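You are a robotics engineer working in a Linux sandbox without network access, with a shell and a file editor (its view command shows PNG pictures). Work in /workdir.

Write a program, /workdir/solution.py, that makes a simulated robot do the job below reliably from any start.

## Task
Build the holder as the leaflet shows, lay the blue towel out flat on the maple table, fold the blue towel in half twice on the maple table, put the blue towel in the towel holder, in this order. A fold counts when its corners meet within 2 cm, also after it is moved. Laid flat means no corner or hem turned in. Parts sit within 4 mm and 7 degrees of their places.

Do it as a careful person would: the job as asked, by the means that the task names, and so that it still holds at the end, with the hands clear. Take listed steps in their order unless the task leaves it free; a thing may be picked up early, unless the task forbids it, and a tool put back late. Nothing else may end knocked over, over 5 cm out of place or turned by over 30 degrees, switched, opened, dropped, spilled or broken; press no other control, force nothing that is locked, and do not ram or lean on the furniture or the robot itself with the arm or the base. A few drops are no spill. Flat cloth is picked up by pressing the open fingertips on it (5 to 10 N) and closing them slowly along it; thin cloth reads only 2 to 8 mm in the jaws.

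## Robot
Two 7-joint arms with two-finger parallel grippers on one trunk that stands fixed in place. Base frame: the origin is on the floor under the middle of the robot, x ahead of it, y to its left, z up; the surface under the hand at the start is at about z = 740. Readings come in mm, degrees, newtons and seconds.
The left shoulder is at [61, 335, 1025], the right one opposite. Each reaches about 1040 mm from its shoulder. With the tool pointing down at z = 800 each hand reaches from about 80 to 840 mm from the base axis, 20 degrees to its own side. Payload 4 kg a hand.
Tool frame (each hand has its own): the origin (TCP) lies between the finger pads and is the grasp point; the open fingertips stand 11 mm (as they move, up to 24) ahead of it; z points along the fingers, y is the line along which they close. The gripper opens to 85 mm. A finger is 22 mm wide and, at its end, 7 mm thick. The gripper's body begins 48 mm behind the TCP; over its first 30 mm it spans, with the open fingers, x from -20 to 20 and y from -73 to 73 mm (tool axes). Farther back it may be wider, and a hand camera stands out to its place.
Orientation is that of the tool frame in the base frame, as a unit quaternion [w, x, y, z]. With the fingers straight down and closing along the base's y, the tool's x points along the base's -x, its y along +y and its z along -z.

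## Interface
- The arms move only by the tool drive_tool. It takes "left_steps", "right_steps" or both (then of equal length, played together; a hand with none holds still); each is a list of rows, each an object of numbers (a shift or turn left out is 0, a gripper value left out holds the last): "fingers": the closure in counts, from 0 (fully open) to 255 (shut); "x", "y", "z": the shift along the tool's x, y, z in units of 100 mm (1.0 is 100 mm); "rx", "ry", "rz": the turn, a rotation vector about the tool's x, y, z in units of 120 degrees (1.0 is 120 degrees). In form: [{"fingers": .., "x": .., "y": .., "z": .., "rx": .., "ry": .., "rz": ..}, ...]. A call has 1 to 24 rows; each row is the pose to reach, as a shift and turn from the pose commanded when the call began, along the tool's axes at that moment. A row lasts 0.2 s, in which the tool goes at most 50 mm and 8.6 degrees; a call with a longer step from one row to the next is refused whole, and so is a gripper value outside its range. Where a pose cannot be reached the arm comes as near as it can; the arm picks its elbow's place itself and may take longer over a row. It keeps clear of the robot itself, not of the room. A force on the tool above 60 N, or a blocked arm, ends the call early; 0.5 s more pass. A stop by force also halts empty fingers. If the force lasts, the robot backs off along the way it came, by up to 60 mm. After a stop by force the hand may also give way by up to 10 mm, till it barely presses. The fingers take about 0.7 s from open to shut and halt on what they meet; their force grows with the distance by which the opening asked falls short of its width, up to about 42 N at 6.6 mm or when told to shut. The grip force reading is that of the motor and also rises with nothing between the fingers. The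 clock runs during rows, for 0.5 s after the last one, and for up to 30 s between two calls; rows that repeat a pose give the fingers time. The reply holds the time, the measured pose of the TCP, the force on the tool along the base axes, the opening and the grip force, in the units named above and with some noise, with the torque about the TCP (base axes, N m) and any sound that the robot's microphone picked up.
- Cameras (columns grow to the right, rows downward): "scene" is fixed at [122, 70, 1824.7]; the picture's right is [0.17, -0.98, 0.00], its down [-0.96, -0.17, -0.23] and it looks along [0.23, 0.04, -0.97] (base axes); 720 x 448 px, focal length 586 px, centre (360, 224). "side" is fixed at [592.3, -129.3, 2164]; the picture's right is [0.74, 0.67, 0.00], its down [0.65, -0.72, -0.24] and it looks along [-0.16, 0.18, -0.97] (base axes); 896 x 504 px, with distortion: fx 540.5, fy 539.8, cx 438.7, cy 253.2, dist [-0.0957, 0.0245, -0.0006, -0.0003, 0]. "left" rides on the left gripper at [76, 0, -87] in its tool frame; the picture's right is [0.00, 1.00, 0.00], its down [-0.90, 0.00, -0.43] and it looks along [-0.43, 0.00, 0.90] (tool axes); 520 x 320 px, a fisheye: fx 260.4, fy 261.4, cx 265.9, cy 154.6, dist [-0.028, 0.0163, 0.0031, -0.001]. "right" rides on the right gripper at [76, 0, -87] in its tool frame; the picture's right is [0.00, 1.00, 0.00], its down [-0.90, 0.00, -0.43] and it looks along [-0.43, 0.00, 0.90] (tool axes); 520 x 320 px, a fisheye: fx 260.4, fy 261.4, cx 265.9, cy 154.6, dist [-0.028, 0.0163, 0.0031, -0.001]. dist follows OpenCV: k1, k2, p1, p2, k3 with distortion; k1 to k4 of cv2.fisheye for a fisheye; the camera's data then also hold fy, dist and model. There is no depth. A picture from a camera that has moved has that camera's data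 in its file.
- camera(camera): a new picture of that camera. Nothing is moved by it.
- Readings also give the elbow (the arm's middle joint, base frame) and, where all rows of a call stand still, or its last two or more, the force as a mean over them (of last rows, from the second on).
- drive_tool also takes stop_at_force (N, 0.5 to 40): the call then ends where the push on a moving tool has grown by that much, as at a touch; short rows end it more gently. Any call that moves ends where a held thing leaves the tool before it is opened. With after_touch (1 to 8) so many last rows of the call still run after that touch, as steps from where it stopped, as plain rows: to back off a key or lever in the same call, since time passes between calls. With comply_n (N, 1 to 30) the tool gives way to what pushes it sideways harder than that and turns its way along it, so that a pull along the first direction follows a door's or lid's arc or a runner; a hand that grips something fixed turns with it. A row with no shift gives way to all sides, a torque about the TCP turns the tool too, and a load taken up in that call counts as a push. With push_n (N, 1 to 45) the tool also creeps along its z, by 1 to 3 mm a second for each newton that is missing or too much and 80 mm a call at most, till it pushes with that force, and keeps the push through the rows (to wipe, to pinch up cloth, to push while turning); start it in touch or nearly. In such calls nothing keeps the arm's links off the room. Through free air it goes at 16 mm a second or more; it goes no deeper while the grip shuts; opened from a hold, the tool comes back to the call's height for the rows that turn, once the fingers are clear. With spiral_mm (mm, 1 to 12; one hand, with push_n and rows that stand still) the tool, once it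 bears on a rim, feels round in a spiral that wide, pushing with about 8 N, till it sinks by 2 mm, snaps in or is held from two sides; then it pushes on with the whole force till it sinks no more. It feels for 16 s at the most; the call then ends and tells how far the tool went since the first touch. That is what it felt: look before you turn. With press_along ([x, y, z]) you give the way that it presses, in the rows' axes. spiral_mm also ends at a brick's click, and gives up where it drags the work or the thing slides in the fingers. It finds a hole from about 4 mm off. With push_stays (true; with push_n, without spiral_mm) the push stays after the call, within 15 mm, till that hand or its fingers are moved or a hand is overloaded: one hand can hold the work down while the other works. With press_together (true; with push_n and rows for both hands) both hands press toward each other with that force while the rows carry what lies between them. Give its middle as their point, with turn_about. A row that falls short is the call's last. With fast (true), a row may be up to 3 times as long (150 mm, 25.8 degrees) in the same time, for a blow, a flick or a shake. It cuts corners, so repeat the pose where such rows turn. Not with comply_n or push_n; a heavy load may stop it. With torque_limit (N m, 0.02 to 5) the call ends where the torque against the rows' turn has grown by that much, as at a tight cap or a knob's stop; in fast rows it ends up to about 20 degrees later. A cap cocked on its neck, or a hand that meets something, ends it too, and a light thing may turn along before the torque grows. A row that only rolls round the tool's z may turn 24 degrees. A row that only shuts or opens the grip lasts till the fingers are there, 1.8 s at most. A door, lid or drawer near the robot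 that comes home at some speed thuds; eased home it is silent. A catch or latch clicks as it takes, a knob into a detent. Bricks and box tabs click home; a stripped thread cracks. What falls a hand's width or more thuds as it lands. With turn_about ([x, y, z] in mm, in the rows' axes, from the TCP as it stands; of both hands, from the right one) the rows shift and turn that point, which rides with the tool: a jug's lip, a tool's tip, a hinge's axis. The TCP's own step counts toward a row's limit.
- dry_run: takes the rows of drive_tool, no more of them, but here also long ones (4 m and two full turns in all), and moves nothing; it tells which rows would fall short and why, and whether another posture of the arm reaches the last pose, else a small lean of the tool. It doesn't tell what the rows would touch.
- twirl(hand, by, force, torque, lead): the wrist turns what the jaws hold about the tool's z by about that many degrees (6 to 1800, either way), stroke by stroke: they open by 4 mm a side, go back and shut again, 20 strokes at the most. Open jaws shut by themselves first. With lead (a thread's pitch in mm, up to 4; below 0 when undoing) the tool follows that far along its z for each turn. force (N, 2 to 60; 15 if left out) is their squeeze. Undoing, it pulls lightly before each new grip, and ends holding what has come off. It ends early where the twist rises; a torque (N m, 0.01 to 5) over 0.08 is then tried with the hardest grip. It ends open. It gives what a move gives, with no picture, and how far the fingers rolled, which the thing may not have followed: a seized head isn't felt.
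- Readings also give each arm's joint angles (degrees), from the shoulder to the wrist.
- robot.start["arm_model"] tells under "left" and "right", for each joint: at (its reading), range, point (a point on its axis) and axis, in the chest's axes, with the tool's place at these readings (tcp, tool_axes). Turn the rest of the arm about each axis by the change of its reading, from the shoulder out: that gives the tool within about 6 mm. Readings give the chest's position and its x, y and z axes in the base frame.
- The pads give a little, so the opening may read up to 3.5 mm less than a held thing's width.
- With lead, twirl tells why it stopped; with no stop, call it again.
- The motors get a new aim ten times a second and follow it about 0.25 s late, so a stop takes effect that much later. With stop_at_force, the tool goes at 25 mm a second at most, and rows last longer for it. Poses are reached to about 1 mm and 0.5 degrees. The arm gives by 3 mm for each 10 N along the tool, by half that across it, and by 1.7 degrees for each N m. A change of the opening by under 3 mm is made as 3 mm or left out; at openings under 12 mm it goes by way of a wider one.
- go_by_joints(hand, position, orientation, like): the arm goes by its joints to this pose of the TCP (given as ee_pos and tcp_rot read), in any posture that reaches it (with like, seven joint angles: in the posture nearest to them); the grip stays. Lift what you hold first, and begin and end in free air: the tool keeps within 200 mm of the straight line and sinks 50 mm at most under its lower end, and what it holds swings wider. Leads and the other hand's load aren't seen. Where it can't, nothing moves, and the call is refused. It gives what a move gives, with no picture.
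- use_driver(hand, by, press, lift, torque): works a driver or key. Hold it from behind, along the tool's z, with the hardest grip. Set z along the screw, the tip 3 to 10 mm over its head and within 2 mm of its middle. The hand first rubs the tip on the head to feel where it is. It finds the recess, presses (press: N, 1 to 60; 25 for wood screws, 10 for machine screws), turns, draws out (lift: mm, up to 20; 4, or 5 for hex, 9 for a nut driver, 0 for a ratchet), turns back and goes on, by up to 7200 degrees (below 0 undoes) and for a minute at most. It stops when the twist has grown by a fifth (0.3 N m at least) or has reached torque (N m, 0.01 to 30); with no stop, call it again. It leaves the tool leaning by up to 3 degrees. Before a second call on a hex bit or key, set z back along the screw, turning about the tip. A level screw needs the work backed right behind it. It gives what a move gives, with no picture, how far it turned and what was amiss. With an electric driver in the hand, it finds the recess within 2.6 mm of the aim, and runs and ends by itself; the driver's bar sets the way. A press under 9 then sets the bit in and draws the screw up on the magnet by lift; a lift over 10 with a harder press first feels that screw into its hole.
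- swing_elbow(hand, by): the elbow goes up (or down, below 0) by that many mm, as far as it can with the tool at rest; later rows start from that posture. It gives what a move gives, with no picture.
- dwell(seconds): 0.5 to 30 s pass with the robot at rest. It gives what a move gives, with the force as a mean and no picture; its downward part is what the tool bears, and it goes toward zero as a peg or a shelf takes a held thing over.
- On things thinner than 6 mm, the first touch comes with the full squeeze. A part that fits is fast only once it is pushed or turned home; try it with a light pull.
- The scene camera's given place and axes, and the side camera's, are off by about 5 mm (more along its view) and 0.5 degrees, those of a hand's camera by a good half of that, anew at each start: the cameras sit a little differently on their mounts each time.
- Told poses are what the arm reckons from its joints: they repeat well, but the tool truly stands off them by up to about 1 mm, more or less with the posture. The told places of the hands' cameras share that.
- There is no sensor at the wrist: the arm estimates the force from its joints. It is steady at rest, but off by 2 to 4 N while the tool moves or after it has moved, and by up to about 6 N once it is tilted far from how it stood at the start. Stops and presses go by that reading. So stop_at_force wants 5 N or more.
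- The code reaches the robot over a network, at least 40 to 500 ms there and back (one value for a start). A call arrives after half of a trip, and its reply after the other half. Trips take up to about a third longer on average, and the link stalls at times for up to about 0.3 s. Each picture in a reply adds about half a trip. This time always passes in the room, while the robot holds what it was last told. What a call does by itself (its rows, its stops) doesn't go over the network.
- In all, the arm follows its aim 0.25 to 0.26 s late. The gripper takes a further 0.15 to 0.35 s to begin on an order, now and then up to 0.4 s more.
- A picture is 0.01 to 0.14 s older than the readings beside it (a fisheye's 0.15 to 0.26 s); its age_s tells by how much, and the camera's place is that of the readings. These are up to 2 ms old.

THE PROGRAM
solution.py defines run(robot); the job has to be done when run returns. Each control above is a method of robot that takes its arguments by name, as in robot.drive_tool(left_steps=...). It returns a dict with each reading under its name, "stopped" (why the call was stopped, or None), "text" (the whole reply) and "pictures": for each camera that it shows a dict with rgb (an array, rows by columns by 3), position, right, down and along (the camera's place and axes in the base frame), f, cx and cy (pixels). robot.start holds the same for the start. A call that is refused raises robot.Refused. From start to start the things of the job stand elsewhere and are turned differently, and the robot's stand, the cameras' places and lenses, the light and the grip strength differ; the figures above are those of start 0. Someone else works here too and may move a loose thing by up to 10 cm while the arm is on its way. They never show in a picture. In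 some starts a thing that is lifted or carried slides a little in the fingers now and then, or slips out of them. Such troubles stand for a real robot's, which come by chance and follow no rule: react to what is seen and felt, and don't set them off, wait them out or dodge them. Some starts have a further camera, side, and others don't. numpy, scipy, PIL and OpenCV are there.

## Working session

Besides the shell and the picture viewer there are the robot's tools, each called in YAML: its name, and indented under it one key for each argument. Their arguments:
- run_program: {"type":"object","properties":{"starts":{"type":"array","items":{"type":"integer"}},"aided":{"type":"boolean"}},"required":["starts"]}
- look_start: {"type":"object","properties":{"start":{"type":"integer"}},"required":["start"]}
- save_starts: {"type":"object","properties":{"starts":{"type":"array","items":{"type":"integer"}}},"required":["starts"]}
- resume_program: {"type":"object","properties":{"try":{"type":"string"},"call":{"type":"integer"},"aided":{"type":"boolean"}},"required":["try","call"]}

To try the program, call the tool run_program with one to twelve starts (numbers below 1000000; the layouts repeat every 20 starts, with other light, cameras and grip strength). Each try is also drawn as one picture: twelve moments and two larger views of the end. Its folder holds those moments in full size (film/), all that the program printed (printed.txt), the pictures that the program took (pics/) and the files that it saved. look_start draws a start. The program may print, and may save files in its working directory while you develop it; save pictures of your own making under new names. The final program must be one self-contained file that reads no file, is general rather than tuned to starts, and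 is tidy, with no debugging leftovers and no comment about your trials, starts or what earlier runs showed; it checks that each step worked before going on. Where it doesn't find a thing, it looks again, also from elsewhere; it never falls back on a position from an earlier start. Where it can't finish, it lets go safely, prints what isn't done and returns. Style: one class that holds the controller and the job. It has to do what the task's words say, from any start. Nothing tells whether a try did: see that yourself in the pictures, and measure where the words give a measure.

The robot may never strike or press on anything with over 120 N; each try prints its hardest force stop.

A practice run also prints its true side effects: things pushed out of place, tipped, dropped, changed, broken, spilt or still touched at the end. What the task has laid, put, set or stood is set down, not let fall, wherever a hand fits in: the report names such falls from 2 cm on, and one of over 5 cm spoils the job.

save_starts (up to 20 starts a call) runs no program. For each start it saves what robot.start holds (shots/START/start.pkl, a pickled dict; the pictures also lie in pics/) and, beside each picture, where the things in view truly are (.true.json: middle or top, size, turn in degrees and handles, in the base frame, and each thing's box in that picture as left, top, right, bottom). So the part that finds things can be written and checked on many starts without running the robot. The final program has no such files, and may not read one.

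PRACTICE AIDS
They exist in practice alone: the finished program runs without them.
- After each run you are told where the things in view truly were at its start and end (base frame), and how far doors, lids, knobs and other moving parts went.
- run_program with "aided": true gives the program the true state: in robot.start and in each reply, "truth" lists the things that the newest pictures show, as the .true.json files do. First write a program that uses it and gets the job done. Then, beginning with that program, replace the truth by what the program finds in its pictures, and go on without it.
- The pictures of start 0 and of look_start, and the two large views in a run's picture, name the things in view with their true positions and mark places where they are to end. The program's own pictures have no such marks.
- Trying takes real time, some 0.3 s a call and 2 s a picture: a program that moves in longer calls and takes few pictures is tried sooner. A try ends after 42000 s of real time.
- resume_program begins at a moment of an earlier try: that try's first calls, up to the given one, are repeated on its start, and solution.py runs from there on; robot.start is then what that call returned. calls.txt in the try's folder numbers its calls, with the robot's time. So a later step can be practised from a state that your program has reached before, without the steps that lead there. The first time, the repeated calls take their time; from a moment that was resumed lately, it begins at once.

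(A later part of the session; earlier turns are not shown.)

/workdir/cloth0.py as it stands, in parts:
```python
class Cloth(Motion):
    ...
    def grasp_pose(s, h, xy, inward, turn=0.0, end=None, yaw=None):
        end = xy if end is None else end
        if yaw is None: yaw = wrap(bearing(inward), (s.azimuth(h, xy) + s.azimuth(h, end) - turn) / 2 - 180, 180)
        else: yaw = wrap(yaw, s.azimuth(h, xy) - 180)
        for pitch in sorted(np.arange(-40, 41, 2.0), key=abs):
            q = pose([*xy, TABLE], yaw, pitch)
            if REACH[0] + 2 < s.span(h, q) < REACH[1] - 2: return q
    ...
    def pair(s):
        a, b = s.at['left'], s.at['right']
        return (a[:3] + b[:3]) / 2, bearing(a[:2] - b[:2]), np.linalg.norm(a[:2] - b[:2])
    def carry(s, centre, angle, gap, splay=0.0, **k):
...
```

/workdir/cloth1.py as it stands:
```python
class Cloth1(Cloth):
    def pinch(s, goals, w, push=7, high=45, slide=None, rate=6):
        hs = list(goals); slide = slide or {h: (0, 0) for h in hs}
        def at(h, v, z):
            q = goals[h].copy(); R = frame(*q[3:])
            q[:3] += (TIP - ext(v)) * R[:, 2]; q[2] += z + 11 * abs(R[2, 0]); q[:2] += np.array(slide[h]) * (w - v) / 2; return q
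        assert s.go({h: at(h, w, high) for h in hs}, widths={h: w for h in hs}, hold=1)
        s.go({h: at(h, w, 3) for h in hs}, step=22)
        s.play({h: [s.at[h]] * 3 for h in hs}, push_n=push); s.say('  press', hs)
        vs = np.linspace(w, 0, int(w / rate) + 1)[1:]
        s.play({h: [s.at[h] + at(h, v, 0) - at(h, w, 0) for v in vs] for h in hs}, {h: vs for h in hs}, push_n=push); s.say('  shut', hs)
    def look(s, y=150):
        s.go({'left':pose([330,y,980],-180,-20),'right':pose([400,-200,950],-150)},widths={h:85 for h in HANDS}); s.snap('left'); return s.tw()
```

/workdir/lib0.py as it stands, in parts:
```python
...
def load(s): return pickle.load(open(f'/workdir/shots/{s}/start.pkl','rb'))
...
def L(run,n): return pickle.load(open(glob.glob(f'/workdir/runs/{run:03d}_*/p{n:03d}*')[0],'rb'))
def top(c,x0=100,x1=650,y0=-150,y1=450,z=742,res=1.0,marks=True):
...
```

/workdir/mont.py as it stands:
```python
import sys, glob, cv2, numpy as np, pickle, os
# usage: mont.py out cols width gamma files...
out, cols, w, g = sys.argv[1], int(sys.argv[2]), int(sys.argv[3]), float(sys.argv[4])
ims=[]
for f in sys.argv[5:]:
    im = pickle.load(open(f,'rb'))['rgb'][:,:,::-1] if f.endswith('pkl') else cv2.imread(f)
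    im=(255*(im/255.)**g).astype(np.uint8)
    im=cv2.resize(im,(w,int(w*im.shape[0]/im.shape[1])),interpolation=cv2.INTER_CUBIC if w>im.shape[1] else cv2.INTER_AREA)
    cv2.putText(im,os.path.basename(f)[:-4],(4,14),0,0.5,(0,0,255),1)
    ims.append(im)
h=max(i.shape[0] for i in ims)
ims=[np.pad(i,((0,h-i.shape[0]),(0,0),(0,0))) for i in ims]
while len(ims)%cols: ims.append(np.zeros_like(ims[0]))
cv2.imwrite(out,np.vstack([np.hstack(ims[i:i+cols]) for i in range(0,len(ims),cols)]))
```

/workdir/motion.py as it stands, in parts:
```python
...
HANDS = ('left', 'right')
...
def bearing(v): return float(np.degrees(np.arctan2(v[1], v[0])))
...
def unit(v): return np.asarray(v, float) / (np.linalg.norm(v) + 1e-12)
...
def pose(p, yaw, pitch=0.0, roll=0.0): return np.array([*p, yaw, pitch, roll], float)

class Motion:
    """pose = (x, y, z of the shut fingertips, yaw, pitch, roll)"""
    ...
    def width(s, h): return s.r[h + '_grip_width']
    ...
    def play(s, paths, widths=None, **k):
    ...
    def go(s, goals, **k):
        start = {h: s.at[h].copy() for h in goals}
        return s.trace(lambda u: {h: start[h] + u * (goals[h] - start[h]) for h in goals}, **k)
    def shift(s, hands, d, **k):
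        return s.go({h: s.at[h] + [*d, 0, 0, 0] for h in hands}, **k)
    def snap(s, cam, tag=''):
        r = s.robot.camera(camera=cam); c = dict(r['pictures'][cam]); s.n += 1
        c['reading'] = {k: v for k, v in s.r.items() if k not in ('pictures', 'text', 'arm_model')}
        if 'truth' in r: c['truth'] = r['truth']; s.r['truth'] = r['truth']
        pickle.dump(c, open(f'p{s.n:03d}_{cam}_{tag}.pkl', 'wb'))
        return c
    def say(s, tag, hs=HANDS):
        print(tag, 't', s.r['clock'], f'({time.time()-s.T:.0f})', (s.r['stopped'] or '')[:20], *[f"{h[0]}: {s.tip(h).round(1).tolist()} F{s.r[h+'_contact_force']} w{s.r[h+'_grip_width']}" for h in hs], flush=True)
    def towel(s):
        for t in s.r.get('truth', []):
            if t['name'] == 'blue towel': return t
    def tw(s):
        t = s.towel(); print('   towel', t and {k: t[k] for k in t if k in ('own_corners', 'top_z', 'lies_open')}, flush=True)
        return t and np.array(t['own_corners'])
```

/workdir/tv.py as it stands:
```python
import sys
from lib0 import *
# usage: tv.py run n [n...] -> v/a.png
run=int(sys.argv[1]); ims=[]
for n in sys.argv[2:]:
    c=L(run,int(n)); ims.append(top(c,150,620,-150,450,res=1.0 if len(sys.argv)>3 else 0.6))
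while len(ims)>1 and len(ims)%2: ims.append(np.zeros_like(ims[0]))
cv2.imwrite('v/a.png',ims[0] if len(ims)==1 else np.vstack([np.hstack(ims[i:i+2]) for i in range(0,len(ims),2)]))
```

resume_program:
  try: "018_start0"
  call: 66
  aided: true

```text
start 0: the program ran to its end; ended at 144 s after 20 calls; force stops 0; side effects: none; picture: runs/019_start0/film.png
truly, at the start (base frame, mm): towel holder middle [388.0, -211.0, 749.0], turned -78.0 degrees; side slat middle [363.0, 501.0, 782.0], turned -94.0 degrees; side slat middle [360.0, 461.0, 782.0], turned -94.0 degrees; cross slat middle [357.0, 422.0, 786.0], turned -94.0 degrees; blue towel middle [382.0, 136.0, 761.0], its own corners [[458.0, 46.0, 741.0], [402.0, 133.0, 741.0], [352.0, 297.0, 741.0], [470.0, 141.0, 741.0]], 27% lying open; maple table top [585.0, 120.0, 740.0], turned -90.0 degrees; towel holder top [370.0, -214.0, 759.0], turned -78.0 degrees; towel holder leaflet middle [696.0, 138.0, 873.0], turned -88.0 degrees; slat board middle [360.0, 461.0, 754.0], turned -94.0 degrees
truly, at the end (base frame, mm): towel holder middle [388.0, -211.0, 749.0], turned -78.0 degrees; side slat middle [363.0, 501.0, 782.0], turned -94.0 degrees; side slat middle [360.0, 461.0, 782.0], turned -94.0 degrees; cross slat middle [357.0, 422.0, 786.0], turned -94.0 degrees; blue towel middle [385.0, 155.0, 746.0], its own corners [[315.0, 58.0, 741.0], [321.0, 64.0, 744.0], [309.0, 85.0, 741.0], [328.0, 64.0, 741.0]], 26% lying open; maple table top [585.0, 120.0, 740.0], turned -90.0 degrees; towel holder top [370.0, -214.0, 759.0], turned -78.0 degrees; slat board middle [360.0, 461.0, 754.0], turned -94.0 degrees; towel holder leaflet middle [696.0, 138.0, 873.0], turned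 -88.0 degrees
   towel {'top_z': 758.0, 'own_corners': [[335.0, -53.0, 741.0], [333.0, -41.0, 742.0], [333.0, 347.0, 751.0], [334.0, 346.0, 741.0]], 'lies_open': 0.51}
  press t 121.1 (24)  r: [400.0, 149.9, 739.1] F[-0.6, -0.5, 6.9] w48.1
  shut t 124.5 (48)  r: [401.4, 151.5, 741.8] F[1.4, 1.1, 7.0] w3.0
up t 126.1 (62)  l: [377.9, 419.7, 858.9] F[0.0, -1.0, -1.3] w85.1 r: [399.7, 150.3, 797.5] F[0.8, -0.2, -0.9] w3.0
   towel {'top_z': 823.0, 'own_corners': [[317.0, -9.0, 741.0], [316.0, 4.0, 742.0], [328.0, 312.0, 751.0], [328.0, 312.0, 741.0]], 'lies_open': 0.41}
up t 129.3 (87)  l: [377.9, 419.7, 858.9] F[-0.1, -1.0, -1.2] w85.1 r: [401.5, 151.6, 949.0] F[0.3, -0.2, 0.3] w3.0
   towel {'top_z': 965.0, 'own_corners': [[324.0, 132.0, 769.0], [329.0, 132.0, 777.0], [324.0, 164.0, 776.0], [329.0, 147.0, 769.0]], 'lies_open': 0.06}
   towel {'top_z': 910.0, 'own_corners': [[316.0, 20.0, 741.0], [323.0, 22.0, 743.0], [312.0, 54.0, 741.0], [331.0, 26.0, 741.0]], 'lies_open': 0.12}
laid t 138.3 (154)  l: [377.9, 419.7, 859.0] F[0.6, -0.7, -1.9] w85.1 r: [400.1, 235.5, 753.1] F[1.4, -0.6, 5.1] w3.0
   towel {'top_z': 777.0, 'own_corners': [[316.0, 58.0, 742.0], [322.0, 65.0, 744.0], [309.0, 85.0, 741.0], [328.0, 64.0, 741.0]], 'lies_open': 0.25}
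open t 140.3 (170)  l: [377.9, 419.7, 859.0] F[0.6, -0.7, -1.9] w85.1 r: [400.4, 235.1, 751.2] F[1.7, -0.2, 1.3] w30.0
   towel {'top_z': 767.0, 'own_corners': [[315.0, 58.0, 741.0], [321.0, 64.0, 744.0], [309.0, 85.0, 741.0], [328.0, 64.0, 741.0]], 'lies_open': 0.26}
```

```bash
cd /workdir; python mont.py v/a.png 2 600 0.8 runs/019*/p00[23456]*.pkl
```

```text
(no output)
```

View /workdir/v/a.png

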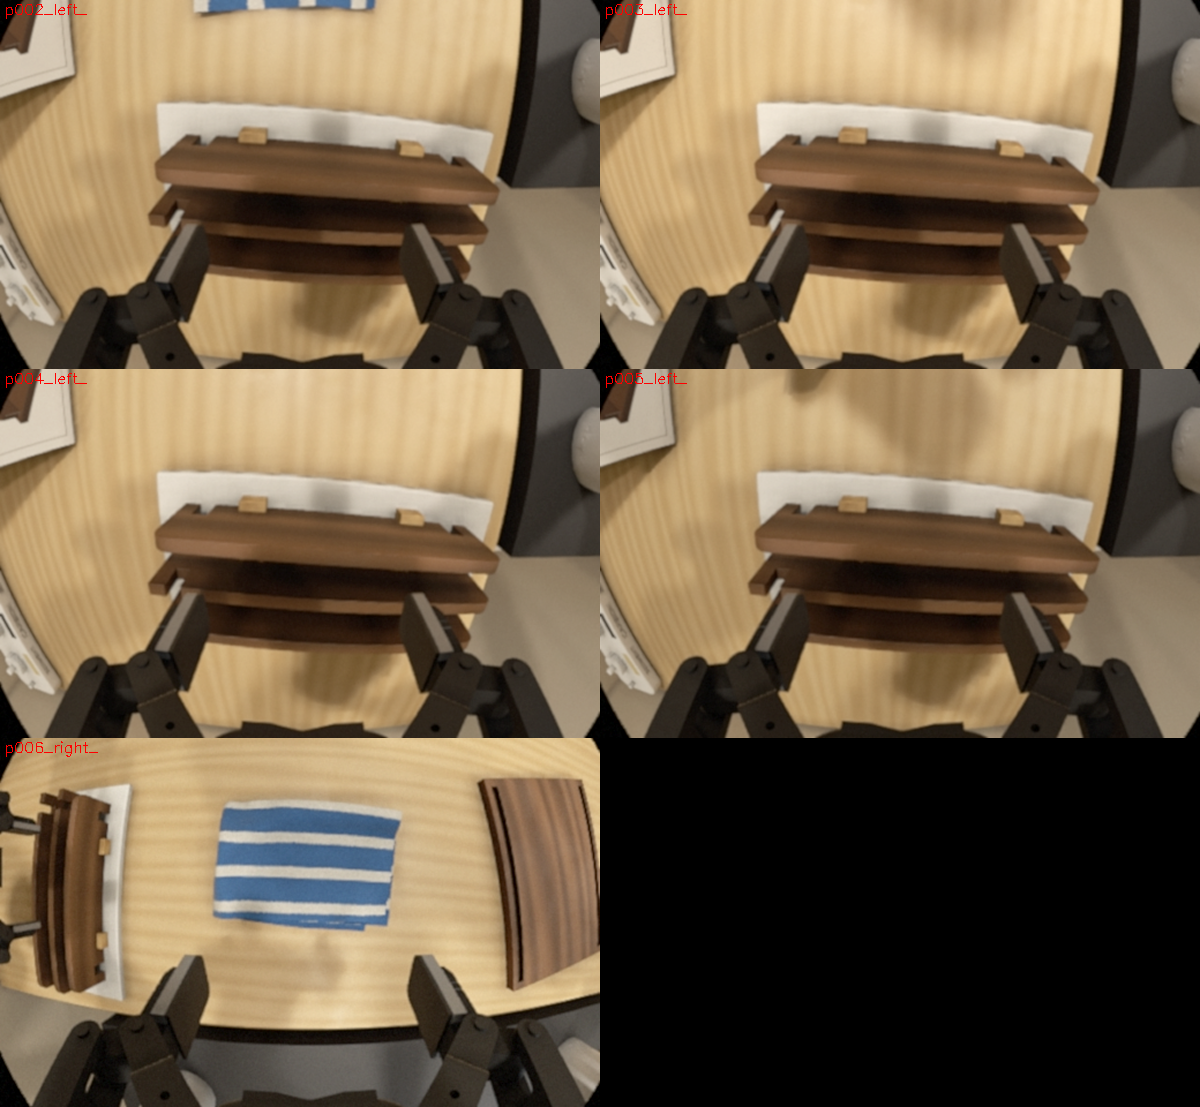

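```bash
cd /workdir; python -c "
from lib0 import *
a=top(L(19,6),270,500,10,290,res=0.4)
b=top(L(18,2),270,500,200,380,res=0.4)
cv2.imwrite('v/a.png',np.hstack([a,b]))"
```

```text
(no output)
```

View /workdir/v/a.png

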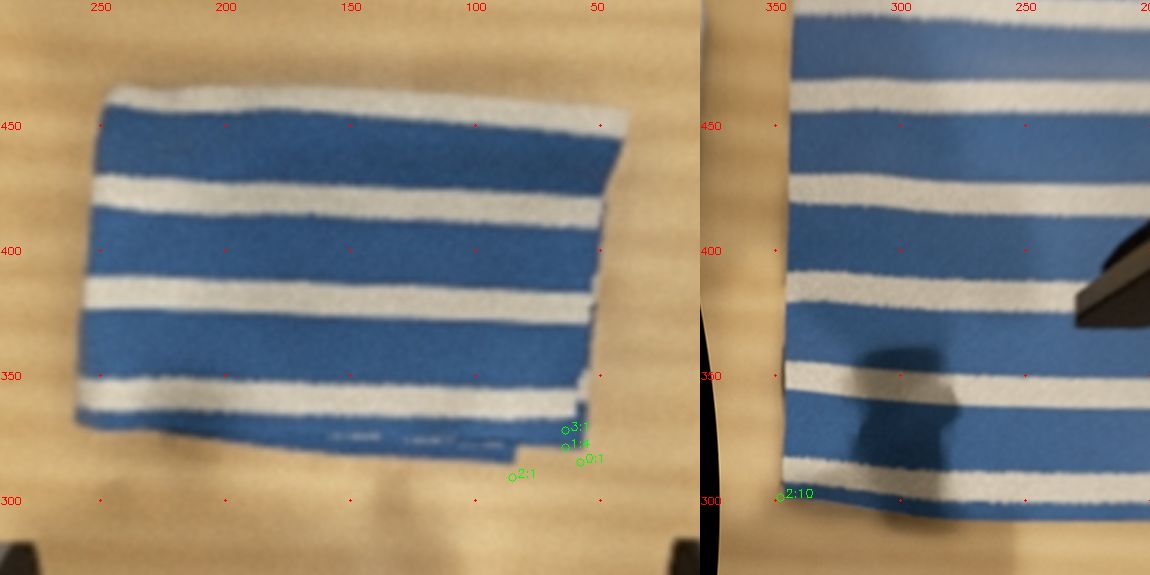

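```bash
cd /workdir; tail -21 runs/019*/calls.txt | tr '\n' ';'; cat >> cloth1.py <<'EOF'
    def spread(s, tag):
        s.snap('side', tag); t = s.towel(); C = np.array(t['own_corners'])
        D = np.linalg.norm(C[:, None] - C[None], axis=2)
        print(tag, 'max', D.max().round(), 'mean', C.mean(0).round().tolist(), (C - C[1]).astype(int).tolist(), 'top', t['top_z'], f'({time.time()-s.T:.0f})', flush=True)
EOF
cat > e15.py <<'EOF'
def run(robot):
    b = Cloth1(robot); h='right'
    def lay(tag,pts,roll=0,step=20):
        y0=pts[0][0]
        cur=b.at[h]
        if cur[2]<900: b.go({h:pose([400,cur[1]-np.sign(cur[1]-150)*100,950],-180)},step=35)
        b.go({h:pose([400,y0,950],-180,0,roll)},step=35,ease=True,hold=3); b.spread(tag+' hang')
        for y,z in pts: b.go({h:pose([400,y,z],-180,0,roll)},step=step)
        b.spread(tag); b.say(tag,[h])
    lay('minus',[(300,930),(210,895),(55,758)])
    lay('long',[(-30,925),(130,895),(285,758)])
    lay('roll',[(-10,925),(80,890),(245,765)],roll=-40)
    lay('roll2',[(-10,925),(80,890),(245,765)],roll=40)
EOF
cat motion.py cloth0.py cloth1.py e15.py > solution.py
```

```text
66 111.7 s camera;67 112.0 s camera;68 115.7 s drive_tool;69 118.7 s drive_tool;70 119.8 s drive_tool;71 121.1 s drive_tool;72 124.5 s drive_tool;73 126.1 s drive_tool;74 126.3 s camera;75 129.3 s drive_tool;76 129.5 s camera;77 132.5 s drive_tool;78 133.4 s drive_tool;79 135.1 s drive_tool;80 135.3 s camera;81 138.3 s drive_tool;82 138.5 s camera;83 140.3 s drive_tool;84 141.7 s drive_tool;85 143.5 s drive_tool;86 143.6 s camera;
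```

resume_program:
  try: "019_start0"
  call: 76
  aided: true

```text
start 0: the program ran to its end; ended at 174 s after 27 calls; force stops 0; side effects: dish towel is still touched; picture: runs/020_start0/film.png
truly, at the start (base frame, mm): towel holder middle [388.0, -211.0, 749.0], turned -78.0 degrees; side slat middle [363.0, 501.0, 782.0], turned -94.0 degrees; side slat middle [360.0, 461.0, 782.0], turned -94.0 degrees; cross slat middle [357.0, 422.0, 786.0], turned -94.0 degrees; blue towel middle [382.0, 136.0, 761.0], its own corners [[458.0, 46.0, 741.0], [402.0, 133.0, 741.0], [352.0, 297.0, 741.0], [470.0, 141.0, 741.0]], 27% lying open; maple table top [585.0, 120.0, 740.0], turned -90.0 degrees; towel holder top [370.0, -214.0, 759.0], turned -78.0 degrees; towel holder leaflet middle [696.0, 138.0, 873.0], turned -88.0 degrees; slat board middle [360.0, 461.0, 754.0], turned -94.0 degrees
truly, at the end (base frame, mm): towel holder middle [388.0, -211.0, 749.0], turned -78.0 degrees; side slat middle [363.0, 501.0, 782.0], turned -94.0 degrees; side slat middle [360.0, 461.0, 782.0], turned -94.0 degrees; cross slat middle [357.0, 422.0, 786.0], turned -94.0 degrees; blue towel middle [393.0, 152.0, 750.0], its own corners [[327.0, 56.0, 742.0], [340.0, 53.0, 743.0], [325.0, 74.0, 741.0], [330.0, 67.0, 742.0]], 25% lying open; maple table top [585.0, 120.0, 740.0], turned -90.0 degrees; towel holder top [370.0, -214.0, 759.0], turned -78.0 degrees; slat board middle [360.0, 461.0, 754.0], turned -94.0 degrees; towel holder leaflet middle [696.0, 138.0, 873.0], turned -88.0 degrees
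minus hang max 33.0 mean [336.0, 301.0, 770.0] [[-9, -1, -9], [0, 0, 0], [-4, 31, -1], [-1, 17, -7]] top 964.0 (29)
minus max 30.0 mean [319.0, 223.0, 744.0] [[0, 20, 0], [0, 0, 0], [5, 27, 12], [3, 25, 0]] top 780.0 (93)
minus t 138.2 (93)  r: [398.8, 54.6, 758.8] F[1.2, -0.3, 1.5] w3.0
long hang max 32.0 mean [322.0, -32.0, 775.0] [[-26, -2, -4], [0, 0, 0], [-18, 27, 1], [-16, 16, -4]] top 967.0 (147)
long max 20.0 mean [320.0, 119.0, 742.0] [[-18, 2, -4], [0, 0, 0], [-11, 14, -4], [2, 4, -3]] top 776.0 (213)
long t 150.4 (213)  r: [402.4, 284.3, 757.4] F[0.6, -1.2, 0.9] w3.0
roll hang max 29.0 mean [321.0, 2.0, 775.0] [[-18, 2, -3], [0, 0, 0], [-12, 25, 7], [-9, 15, 0]] top 963.0 (268)
roll max 32.0 mean [318.0, 90.0, 741.0] [[-14, 3, -1], [0, 0, 0], [-14, 29, -1], [1, 11, -1]] top 776.0 (322)
roll t 162.2 (322)  r: [401.6, 244.3, 763.8] F[1.8, -1.8, -1.7] w3.0
roll2 hang max 54.0 mean [331.0, 4.0, 772.0] [[-18, 27, -7], [0, 0, 0], [-5, 54, -4], [-13, 45, -5]] top 964.0 (369)
   SHORT right 20 3 [78.5, 73.2, 44.9, 35.5, -22.9, 86.4, -52.0] ['right hand out of reach, approached as far as the arm can: row 10 (row 10: the arm would meet the other arm; short by 21.0 mm and 3.0 degrees)']
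roll2 max 26.0 mean [330.0, 62.0, 742.0] [[-13, 3, -1], [0, 0, 0], [-15, 21, -2], [-10, 14, -1]] top 792.0 (417)
roll2 t 173.5 (417)  r: [401.7, 227.4, 776.7] F[0.8, -0.9, 0.0] w3.0
```

```bash
cd /workdir; cat > e16.py <<'EOF'
def run(robot):
    b = Cloth1(robot)
    b.snap('side'); C=b.tw()[:,:2]
    a,c=(C[0]+C[3])/2,(C[1]+C[2])/2
    w=48; u=unit(a-c)
    b.go({'left':pose([540,200,860],-180,-10)})
    b.pinch({'left':b.grasp_pose('left',a-u*12,-u,yaw=bearing(u)-180),'right':b.grasp_pose('right',c+u*12,u,yaw=bearing(u)-180)},w)
    cen,ang,g=b.pair(); print(cen,ang,g)
    b.carry([cen[0],cen[1],945],ang,g,8,step=25); b.say('up')
    assert min(b.width(h) for h in HANDS)>1
    b.carry([410,-20,940],0,g,8,step=30,ease=True,hold=3); b.spread('hang')
    b.carry([410,-20,925],0,g,8,step=25)
    b.carry([410,110,895],0,g,8,step=25); b.spread('brush')
    b.carry([410,265,752],0,g,0,step=25); b.say('laid')
    b.play({h:[b.at[h]]*2 for h in HANDS},{h:30 for h in HANDS}); b.say('open')
    b.shift(HANDS,[0,0,70],step=20)
    b.go({'right':pose([300,-100,900],-180)})
    b.go({'left':pose([350,170,950],-180,-20)},widths={'left':85}); b.snap('left'); b.tw()
EOF
cat motion.py cloth0.py cloth1.py e16.py > solution.py
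```

```text
(no output)
```

resume_program:
  try: "017_start0"
  call: 46
  aided: true

```text
start 0: the program ran to its end; ended at 112 s after 18 calls; force stops 0; side effects: none; picture: runs/021_start0/film.png
truly, at the start (base frame, mm): towel holder middle [388.0, -211.0, 749.0], turned -78.0 degrees; side slat middle [363.0, 501.0, 782.0], turned -94.0 degrees; side slat middle [360.0, 461.0, 782.0], turned -94.0 degrees; cross slat middle [357.0, 422.0, 786.0], turned -94.0 degrees; blue towel middle [382.0, 136.0, 761.0], its own corners [[458.0, 46.0, 741.0], [402.0, 133.0, 741.0], [352.0, 297.0, 741.0], [470.0, 141.0, 741.0]], 27% lying open; maple table top [585.0, 120.0, 740.0], turned -90.0 degrees; towel holder top [370.0, -214.0, 759.0], turned -78.0 degrees; towel holder leaflet middle [696.0, 138.0, 873.0], turned -88.0 degrees; slat board middle [360.0, 461.0, 754.0], turned -94.0 degrees
truly, at the end (base frame, mm): towel holder middle [388.0, -211.0, 749.0], turned -78.0 degrees; side slat middle [363.0, 501.0, 782.0], turned -94.0 degrees; side slat middle [360.0, 461.0, 782.0], turned -94.0 degrees; cross slat middle [357.0, 422.0, 786.0], turned -94.0 degrees; blue towel middle [404.0, 184.0, 743.0], its own corners [[548.0, 84.0, 742.0], [274.0, 91.0, 741.0], [261.0, 106.0, 741.0], [536.0, 93.0, 741.0]], 51% lying open; maple table top [585.0, 120.0, 740.0], turned -90.0 degrees; towel holder top [370.0, -214.0, 759.0], turned -78.0 degrees; slat board middle [360.0, 461.0, 754.0], turned -94.0 degrees; towel holder leaflet middle [696.0, 138.0, 873.0], turned -88.0 degrees
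   towel {'top_z': 750.0, 'own_corners': [[565.0, -52.0, 741.0], [296.0, -37.0, 741.0], [301.0, 348.0, 750.0], [569.0, 343.0, 741.0]], 'lies_open': 0.98}
  press t 88.6 (24)  l: [555.9, 145.9, 739.0] F[-1.3, 0.6, 8.7] w48.8 r: [311.0, 155.3, 738.5] F[-1.1, -3.7, 8.0] w48.5
  shut t 92.1 (52)  l: [556.6, 144.6, 741.8] F[-0.3, -0.6, 6.3] w2.2 r: [312.6, 155.7, 741.5] F[1.7, -1.0, 6.1] w2.2
[434.64716555 150.15107848 739.55014395] -2.603709677477309 244.25053441308418
up t 94.5 (77)  l: [555.0, 145.7, 941.9] F[-0.6, 0.0, -1.1] w2.2 r: [311.5, 154.9, 943.2] F[1.5, 0.9, -1.4] w2.2
hang max 275.0 mean [408.0, -18.0, 762.0] [[261, -8, -8], [0, 0, 0], [-13, 18, 0], [253, -8, -10]] top 955.0 (109)
brush max 285.0 mean [405.0, 56.0, 741.0] [[272, -11, 0], [0, 0, 0], [-12, 13, 0], [261, 1, 0]] top 909.0 (139)
laid t 103.2 (165)  l: [531.0, 264.5, 752.1] F[0.2, -1.4, 0.8] w2.2 r: [288.9, 263.8, 751.5] F[1.5, 0.0, 1.1] w2.2
open t 104.8 (178)  l: [531.6, 265.2, 752.6] F[-0.3, -0.1, -0.4] w30.3 r: [288.0, 265.3, 751.6] F[2.2, 0.4, 0.2] w30.3
   towel {'top_z': 769.0, 'own_corners': [[548.0, 84.0, 742.0], [274.0, 91.0, 741.0], [261.0, 106.0, 741.0], [536.0, 93.0, 741.0]], 'lies_open': 0.51}
```

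```bash
cd /workdir; python tv.py 21 4; tail -2 runs/021*/calls.txt
```

```text
63 111.2 s drive_tool
64 111.5 s camera
```

View /workdir/v/a.png

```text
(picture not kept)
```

```bash
cd /workdir; cat >> cloth1.py <<'EOF'
    def shape(s, tag):
        s.snap('side', tag); t = s.towel(); C = np.array(t['own_corners']); d = lambda i, j: round(float(np.linalg.norm(C[i] - C[j])))
        print(tag, C.astype(int).tolist(), 'long', d(0, 3), d(1, 2), 'short', d(0, 1), d(2, 3), 'diag', d(0, 2), d(1, 3), 'top', t['top_z'], t['lies_open'], flush=True)
        return C[:, :2]
    def tug(s, a, c, far, push=8):
        u = unit(a - c); yaw = -180
        g = {'left': pose([*a, 743], yaw), 'right': pose([*c, 743], yaw)}
        s.go({h: g[h] + [0, 0, 50, 0, 0, 0] for h in HANDS}, widths={h: 0 for h in HANDS}, hold=1)
        s.go(g, step=22); s.play({h: [s.at[h]] * 3 for h in HANDS}, push_n=push)
        s.play({h: [s.at[h] + [*(sg * u * far * k / 5), 0, 0, 0, 0] for k in range(1, 6)] for h, sg in zip(HANDS, (1, -1))}, push_n=push); s.say('tug'); s.shape('held')
        s.shift(HANDS, [0, 0, 50], step=25)
EOF
cat > e17.py <<'EOF'
def run(robot):
    b = Cloth1(robot)
    C=b.shape('start'); m=C.mean(0); ins=lambda p: p+unit(m-p)*20
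    b.tug(ins(C[2]),ins(C[1]),12); C=b.shape('after near hem'); m=C.mean(0)
    b.tug(ins(C[3]),ins(C[1]),12); C=b.shape('after diagonal')
    b.go({'right':pose([300,-200,900],-180)})
    b.go({'left':pose([330,470,830],-90,0)},widths={'left':85})
    b.go({'left':pose([330,400,830],-90,45)}); b.snap('left')
EOF
cat motion.py cloth0.py cloth1.py e17.py > solution.py
```

```text
(no output)
```

resume_program:
  try: "017_start0"
  call: 46
  aided: true

```text
start 0: the program ran to its end; ended at 106 s after 19 calls; force stops 0; side effects: none; picture: runs/022_start0/film.png
truly, at the start (base frame, mm): towel holder middle [388.0, -211.0, 749.0], turned -78.0 degrees; side slat middle [363.0, 501.0, 782.0], turned -94.0 degrees; side slat middle [360.0, 461.0, 782.0], turned -94.0 degrees; cross slat middle [357.0, 422.0, 786.0], turned -94.0 degrees; blue towel middle [382.0, 136.0, 761.0], its own corners [[458.0, 46.0, 741.0], [402.0, 133.0, 741.0], [352.0, 297.0, 741.0], [470.0, 141.0, 741.0]], 27% lying open; maple table top [585.0, 120.0, 740.0], turned -90.0 degrees; towel holder top [370.0, -214.0, 759.0], turned -78.0 degrees; towel holder leaflet middle [696.0, 138.0, 873.0], turned -88.0 degrees; slat board middle [360.0, 461.0, 754.0], turned -94.0 degrees
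truly, at the end (base frame, mm): towel holder middle [388.0, -211.0, 749.0], turned -78.0 degrees; side slat middle [344.0, 517.0, 782.0], turned -92.0 degrees; side slat middle [342.0, 477.0, 782.0], turned -92.0 degrees; cross slat middle [336.0, 437.0, 786.0], turned -92.0 degrees; blue towel middle [433.0, 150.0, 741.0], its own corners [[567.0, -47.0, 741.0], [292.0, -48.0, 741.0], [301.0, 341.0, 748.0], [575.0, 348.0, 741.0]], 100% lying open; maple table top [585.0, 120.0, 740.0], turned -90.0 degrees; towel holder top [370.0, -214.0, 759.0], turned -78.0 degrees; slat board middle [341.0, 477.0, 754.0], turned -92.0 degrees
start [[565, -52, 741], [296, -37, 741], [301, 348, 750], [569, 343, 741]] long 395 385 short 269 268 diag 479 468 top 750.0 0.98
tug t 87.8 (43)  l: [312.2, 340.4, 741.6] F[-0.3, -6.4, 8.7] w0.0 r: [309.3, -28.9, 741.3] F[-0.6, 4.0, 6.5] w0.0
held [[563, -49, 741], [296, -45, 741], [298, 355, 741], [573, 342, 741]] long 391 400 short 267 275 diag 483 476 top 747.0 0.99
after near hem [[566, -50, 741], [295, -46, 741], [296, 344, 748], [570, 342, 741]] long 392 390 short 271 274 diag 478 476 top 748.0 0.99
tug t 96.4 (105)  l: [565.8, 334.1, 741.7] F[-1.4, -2.3, 6.7] w0.0 r: [301.9, -35.6, 741.3] F[1.7, 4.1, 7.2] w0.0
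held [[568, -48, 741], [291, -51, 741], [301, 343, 748], [577, 350, 741]] long 398 394 short 277 276 diag 474 493 top 748.0 1.0
after diagonal [[567, -47, 741], [292, -48, 741], [301, 341, 748], [575, 348, 741]] long 395 389 short 275 274 diag 470 487 top 748.0 1.0
```

```bash
cd /workdir; cat > solution.py <<'EOF'
import time
def run(robot):
    print('begin', round(time.time() % 10000, 1))
    for i in range(3):
        robot.dwell(seconds=3)
        robot.camera(camera='left')
    print('end', round(time.time() % 10000, 1))
EOF
python -c "import time; print(time.time()%10000)"
```

```text
5567.426947593689
```

run_program:
  starts: [0,1,2,3,4,5]
  aided: true

```text
start 0: the program ran to its end; ended at 12 s after 6 calls; force stops 0; side effects: none; picture: runs/023_start0/film.png
truly, at the start (base frame, mm): towel holder middle [388.0, -211.0, 749.0], turned -78.0 degrees; side slat middle [363.0, 501.0, 782.0], turned -94.0 degrees; side slat middle [360.0, 461.0, 782.0], turned -94.0 degrees; cross slat middle [357.0, 422.0, 786.0], turned -94.0 degrees; blue towel middle [382.0, 136.0, 761.0], its own corners [[458.0, 46.0, 741.0], [402.0, 133.0, 741.0], [352.0, 297.0, 741.0], [470.0, 141.0, 741.0]], 27% lying open; maple table top [585.0, 120.0, 740.0], turned -90.0 degrees; towel holder top [370.0, -214.0, 759.0], turned -78.0 degrees; towel holder leaflet middle [696.0, 138.0, 873.0], turned -88.0 degrees; slat board middle [360.0, 461.0, 754.0], turned -94.0 degrees
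truly, at the end (base frame, mm): towel holder middle [388.0, -211.0, 749.0], turned -78.0 degrees; side slat middle [363.0, 501.0, 782.0], turned -94.0 degrees; side slat middle [360.0, 461.0, 782.0], turned -94.0 degrees; cross slat middle [357.0, 422.0, 786.0], turned -94.0 degrees; blue towel middle [382.0, 136.0, 761.0], its own corners [[458.0, 46.0, 741.0], [402.0, 133.0, 741.0], [352.0, 297.0, 741.0], [470.0, 141.0, 741.0]], 27% lying open; maple table top [585.0, 120.0, 740.0], turned -90.0 degrees; towel holder top [370.0, -214.0, 759.0], turned -78.0 degrees; towel holder leaflet middle [696.0, 138.0, 873.0], turned -88.0 degrees; slat board middle [360.0, 461.0, 754.0], turned -94.0 degrees
begin 5606.6
end 5630.3

start 1: the program ran to its end; ended at 11 s after 6 calls; force stops 0; side effects: none; picture: runs/023_start1/film.png
truly, at the start (base frame, mm): towel holder middle [401.0, -213.0, 749.0], turned -108.0 degrees; side slat middle [402.0, 501.0, 782.0], turned -97.0 degrees; side slat middle [397.0, 461.0, 782.0], turned -97.0 degrees; cross slat middle [392.0, 422.0, 786.0], turned -97.0 degrees; blue towel middle [382.0, 136.0, 761.0], its own corners [[458.0, 46.0, 741.0], [402.0, 133.0, 741.0], [352.0, 297.0, 741.0], [470.0, 141.0, 741.0]], 27% lying open; maple table top [585.0, 120.0, 740.0], turned -90.0 degrees; towel holder top [384.0, -208.0, 759.0], turned -108.0 degrees; slat board middle [397.0, 461.0, 754.0], turned -97.0 degrees; towel holder leaflet middle [716.0, 137.0, 873.0], turned -93.0 degrees
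truly, at the end (base frame, mm): towel holder middle [401.0, -213.0, 749.0], turned -108.0 degrees; side slat middle [402.0, 501.0, 782.0], turned -97.0 degrees; side slat middle [397.0, 461.0, 782.0], turned -97.0 degrees; cross slat middle [392.0, 422.0, 786.0], turned -97.0 degrees; blue towel middle [382.0, 136.0, 761.0], its own corners [[458.0, 46.0, 741.0], [402.0, 133.0, 741.0], [352.0, 297.0, 741.0], [470.0, 141.0, 741.0]], 27% lying open; maple table top [585.0, 120.0, 740.0], turned -90.0 degrees; towel holder top [384.0, -208.0, 759.0], turned -108.0 degrees; slat board middle [397.0, 461.0, 754.0], turned -97.0 degrees; towel holder leaflet middle [716.0, 137.0, 873.0], turned -93.0 degrees
begin 5605.8
end 5629.3

start 2: the program ran to its end; ended at 12 s after 6 calls; force stops 0; side effects: none; picture: runs/023_start2/film.png
truly, at the start (base frame, mm): towel holder middle [371.0, -204.0, 749.0], turned -99.0 degrees; side slat middle [383.0, 508.0, 782.0], turned -76.0 degrees; side slat middle [392.0, 469.0, 782.0], turned -76.0 degrees; cross slat middle [402.0, 430.0, 786.0], turned -76.0 degrees; blue towel middle [382.0, 136.0, 761.0], its own corners [[458.0, 46.0, 741.0], [402.0, 133.0, 741.0], [352.0, 297.0, 741.0], [470.0, 141.0, 741.0]], 27% lying open; maple table top [585.0, 120.0, 740.0], turned -90.0 degrees; towel holder top [353.0, -201.0, 759.0], turned -99.0 degrees; slat board middle [392.0, 469.0, 754.0], turned -76.0 degrees; towel holder leaflet middle [717.0, 127.0, 873.0], turned -93.0 degrees
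truly, at the end (base frame, mm): towel holder middle [371.0, -204.0, 749.0], turned -99.0 degrees; side slat middle [383.0, 508.0, 782.0], turned -76.0 degrees; side slat middle [392.0, 469.0, 782.0], turned -76.0 degrees; cross slat middle [402.0, 430.0, 786.0], turned -76.0 degrees; blue towel middle [382.0, 136.0, 761.0], its own corners [[458.0, 46.0, 741.0], [402.0, 133.0, 741.0], [352.0, 297.0, 741.0], [470.0, 141.0, 741.0]], 27% lying open; maple table top [585.0, 120.0, 740.0], turned -90.0 degrees; towel holder top [353.0, -201.0, 759.0], turned -99.0 degrees; slat board middle [392.0, 469.0, 754.0], turned -76.0 degrees; towel holder leaflet middle [717.0, 127.0, 873.0], turned -93.0 degrees
begin 5608.3
end 5631.7

start 3: the program ran to its end; ended at 11 s after 6 calls; force stops 0; side effects: none; picture: runs/023_start3/film.png
truly, at the start (base frame, mm): towel holder middle [382.0, -221.0, 749.0], turned -105.0 degrees; side slat middle [395.0, 502.0, 782.0], turned -90.0 degrees; side slat middle [395.0, 462.0, 782.0], turned -90.0 degrees; cross slat middle [396.0, 422.0, 786.0], turned -90.0 degrees; blue towel middle [382.0, 136.0, 761.0], its own corners [[458.0, 46.0, 741.0], [402.0, 133.0, 741.0], [352.0, 297.0, 741.0], [470.0, 141.0, 741.0]], 27% lying open; maple table top [585.0, 120.0, 740.0], turned -90.0 degrees; towel holder top [364.0, -216.0, 759.0], turned -105.0 degrees; slat board middle [395.0, 462.0, 754.0], turned -90.0 degrees; towel holder leaflet middle [701.0, 96.0, 873.0], turned -98.0 degrees
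truly, at the end (base frame, mm): towel holder middle [382.0, -221.0, 749.0], turned -105.0 degrees; side slat middle [395.0, 502.0, 782.0], turned -90.0 degrees; side slat middle [395.0, 462.0, 782.0], turned -90.0 degrees; cross slat middle [396.0, 422.0, 786.0], turned -90.0 degrees; blue towel middle [382.0, 136.0, 761.0], its own corners [[458.0, 46.0, 741.0], [402.0, 133.0, 741.0], [352.0, 297.0, 741.0], [470.0, 141.0, 741.0]], 27% lying open; maple table top [585.0, 120.0, 740.0], turned -90.0 degrees; towel holder top [364.0, -216.0, 759.0], turned -105.0 degrees; slat board middle [395.0, 462.0, 754.0], turned -90.0 degrees; towel holder leaflet middle [701.0, 96.0, 873.0], turned -98.0 degrees
begin 5608.4
end 5630.8

start 4: the program ran to its end; ended at 13 s after 6 calls; force stops 0; side effects: none; picture: runs/023_start4/film.png
truly, at the start (base frame, mm): towel holder middle [399.0, -226.0, 749.0], turned -64.0 degrees; side slat middle [366.0, 507.0, 782.0], turned -88.0 degrees; side slat middle [367.0, 467.0, 782.0], turned -88.0 degrees; cross slat middle [369.0, 427.0, 786.0], turned -88.0 degrees; blue towel middle [382.0, 136.0, 761.0], its own corners [[458.0, 46.0, 741.0], [402.0, 133.0, 741.0], [352.0, 297.0, 741.0], [470.0, 141.0, 741.0]], 27% lying open; maple table top [585.0, 120.0, 740.0], turned -90.0 degrees; towel holder top [383.0, -234.0, 759.0], turned -64.0 degrees; slat board middle [367.0, 467.0, 754.0], turned -88.0 degrees; towel holder leaflet middle [693.0, 120.0, 873.0], turned -90.0 degrees
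truly, at the end (base frame, mm): towel holder middle [399.0, -226.0, 749.0], turned -64.0 degrees; side slat middle [366.0, 507.0, 782.0], turned -88.0 degrees; side slat middle [367.0, 467.0, 782.0], turned -88.0 degrees; cross slat middle [369.0, 427.0, 786.0], turned -88.0 degrees; blue towel middle [382.0, 136.0, 761.0], its own corners [[458.0, 46.0, 741.0], [402.0, 133.0, 741.0], [352.0, 297.0, 741.0], [470.0, 141.0, 741.0]], 27% lying open; maple table top [585.0, 120.0, 740.0], turned -90.0 degrees; towel holder top [383.0, -234.0, 759.0], turned -64.0 degrees; slat board middle [367.0, 467.0, 754.0], turned -88.0 degrees; towel holder leaflet middle [693.0, 120.0, 873.0], turned -90.0 degrees
begin 5608.6
end 5633.4

start 5: the program ran to its end; ended at 13 s after 6 calls; force stops 0; side effects: none; picture: runs/023_start5/film.png
truly, at the start (base frame, mm): towel holder middle [375.0, -223.0, 749.0], turned -77.0 degrees; side slat middle [369.0, 501.0, 782.0], turned -93.0 degrees; side slat middle [367.0, 461.0, 782.0], turned -93.0 degrees; cross slat middle [364.0, 421.0, 786.0], turned -93.0 degrees; blue towel middle [382.0, 136.0, 761.0], its own corners [[458.0, 46.0, 741.0], [402.0, 133.0, 741.0], [352.0, 297.0, 741.0], [470.0, 141.0, 741.0]], 27% lying open; maple table top [585.0, 120.0, 740.0], turned -90.0 degrees; towel holder top [358.0, -227.0, 759.0], turned -77.0 degrees; slat board middle [367.0, 461.0, 754.0], turned -93.0 degrees; towel holder leaflet middle [703.0, 141.0, 873.0], turned -93.0 degrees
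truly, at the end (base frame, mm): towel holder middle [375.0, -223.0, 749.0], turned -77.0 degrees; side slat middle [369.0, 501.0, 782.0], turned -93.0 degrees; side slat middle [367.0, 461.0, 782.0], turned -93.0 degrees; cross slat middle [364.0, 421.0, 786.0], turned -93.0 degrees; blue towel middle [382.0, 136.0, 761.0], its own corners [[458.0, 46.0, 741.0], [402.0, 133.0, 741.0], [352.0, 297.0, 741.0], [470.0, 141.0, 741.0]], 27% lying open; maple table top [585.0, 120.0, 740.0], turned -90.0 degrees; towel holder top [358.0, -227.0, 759.0], turned -77.0 degrees; slat board middle [367.0, 461.0, 754.0], turned -93.0 degrees; towel holder leaflet middle [703.0, 141.0, 873.0], turned -93.0 degrees
begin 5609.4
end 5636.0
```

run_program:
  starts: [6]
  aided: true

```text
start 6: the program ran to its end; ended at 14 s after 6 calls; force stops 0; side effects: none; picture: runs/024_start6/film.png
truly, at the start (base frame, mm): towel holder middle [388.0, -199.0, 749.0], turned -70.0 degrees; side slat middle [391.0, 501.0, 782.0], turned -91.0 degrees; side slat middle [390.0, 461.0, 782.0], turned -91.0 degrees; cross slat middle [390.0, 421.0, 786.0], turned -91.0 degrees; blue towel middle [382.0, 136.0, 761.0], its own corners [[458.0, 46.0, 741.0], [402.0, 133.0, 741.0], [352.0, 297.0, 741.0], [470.0, 141.0, 741.0]], 27% lying open; maple table top [585.0, 120.0, 740.0], turned -90.0 degrees; towel holder top [371.0, -205.0, 759.0], turned -70.0 degrees; slat board middle [390.0, 461.0, 754.0], turned -91.0 degrees; towel holder leaflet middle [695.0, 98.0, 873.0], turned -93.0 degrees; filter base middle [879.0, 543.0, 772.0], turned -99.0 degrees
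truly, at the end (base frame, mm): towel holder middle [388.0, -199.0, 749.0], turned -70.0 degrees; side slat middle [391.0, 501.0, 782.0], turned -91.0 degrees; side slat middle [390.0, 461.0, 782.0], turned -91.0 degrees; cross slat middle [390.0, 421.0, 786.0], turned -91.0 degrees; blue towel middle [382.0, 136.0, 761.0], its own corners [[458.0, 46.0, 741.0], [402.0, 133.0, 741.0], [352.0, 297.0, 741.0], [470.0, 141.0, 741.0]], 27% lying open; maple table top [585.0, 120.0, 740.0], turned -90.0 degrees; towel holder top [371.0, -205.0, 759.0], turned -70.0 degrees; slat board middle [390.0, 461.0, 754.0], turned -91.0 degrees; towel holder leaflet middle [695.0, 98.0, 873.0], turned -93.0 degrees; filter base middle [879.0, 543.0, 772.0], turned -99.0 degrees
begin 5688.3
end 5720.7
```

```bash
cd /workdir; cat > e18.py <<'EOF'
def run(robot):
    b = Motion(robot)
    T={t['name']:t for t in robot.start['truth'] if 'middle' in t}
    H=np.array(T['towel holder']['middle']); K=np.array(T['slat board']['middle'])
    b.go({'left':pose([330,400,1000],-180,-20),'right':pose([330,-200,1000],-180,-20)}); b.snap('left','s'); b.snap('right','s')
    for yaw in (-270,-180,-90):
        b.go({'left':pose([*K[:2],930],yaw),'right':pose([*H[:2],890],yaw)},turn=8.4,hold=2); b.snap('left','k'); b.snap('right','h')
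    b.go({'left':pose([K[0],K[1]-40,900],-180,-25),'right':pose([H[0],H[1]-90,860],-180,-25)},hold=2); b.snap('left','k'); b.snap('right','h')
    b.go({'left':pose([380,200,930],-180),'right':pose([350,-520,950],-180)},hold=2)
    for yaw,dy in ((-180,99),(-270,40)):
        b.go({'left':pose([H[0],H[1]+dy,880],yaw,-20)},hold=2); b.snap('left','h')
    b.say('end')
EOF
cat motion.py e18.py > solution.py; python -c "
from lib0 import *
for s in range(20):
    d=load(s); print(s,[(k,c['rgb'].shape[:2],round(c['f'])) for k,c in d['pictures'].items() if k in('left','right')], np.round(d['left_ee_pos']),np.round(d['right_ee_pos']), np.round(d['chest position']), [ (t['name'][:8],t['middle'][:2],t['turn'] if 'turn' in t else t.keys()) for t in json.load(open(glob.glob(f'shots/{s}/pics/*side.true.json')[0])) if t['name'] in ('towel holder','slat board') and 'middle' in t])
" 2>&1 | cut -c1-260
```

```text
Traceback (most recent call last):
  File "<string>", line 4, in <module>
    d=load(s); print(s,[(k,c['rgb'].shape[:2],round(c['f'])) for k,c in d['pictures'].items() if k in('left','right')], np.round(d['left_ee_pos']),np.round(d['right_ee_pos']), np.round(d['chest position']), [ (t['name'][:8],t['middle'][:2],t['turn'] if 'turn' 
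                                                                                                                                                                                                                                                                    
TypeError: string indices must be integers, not 'str'
```

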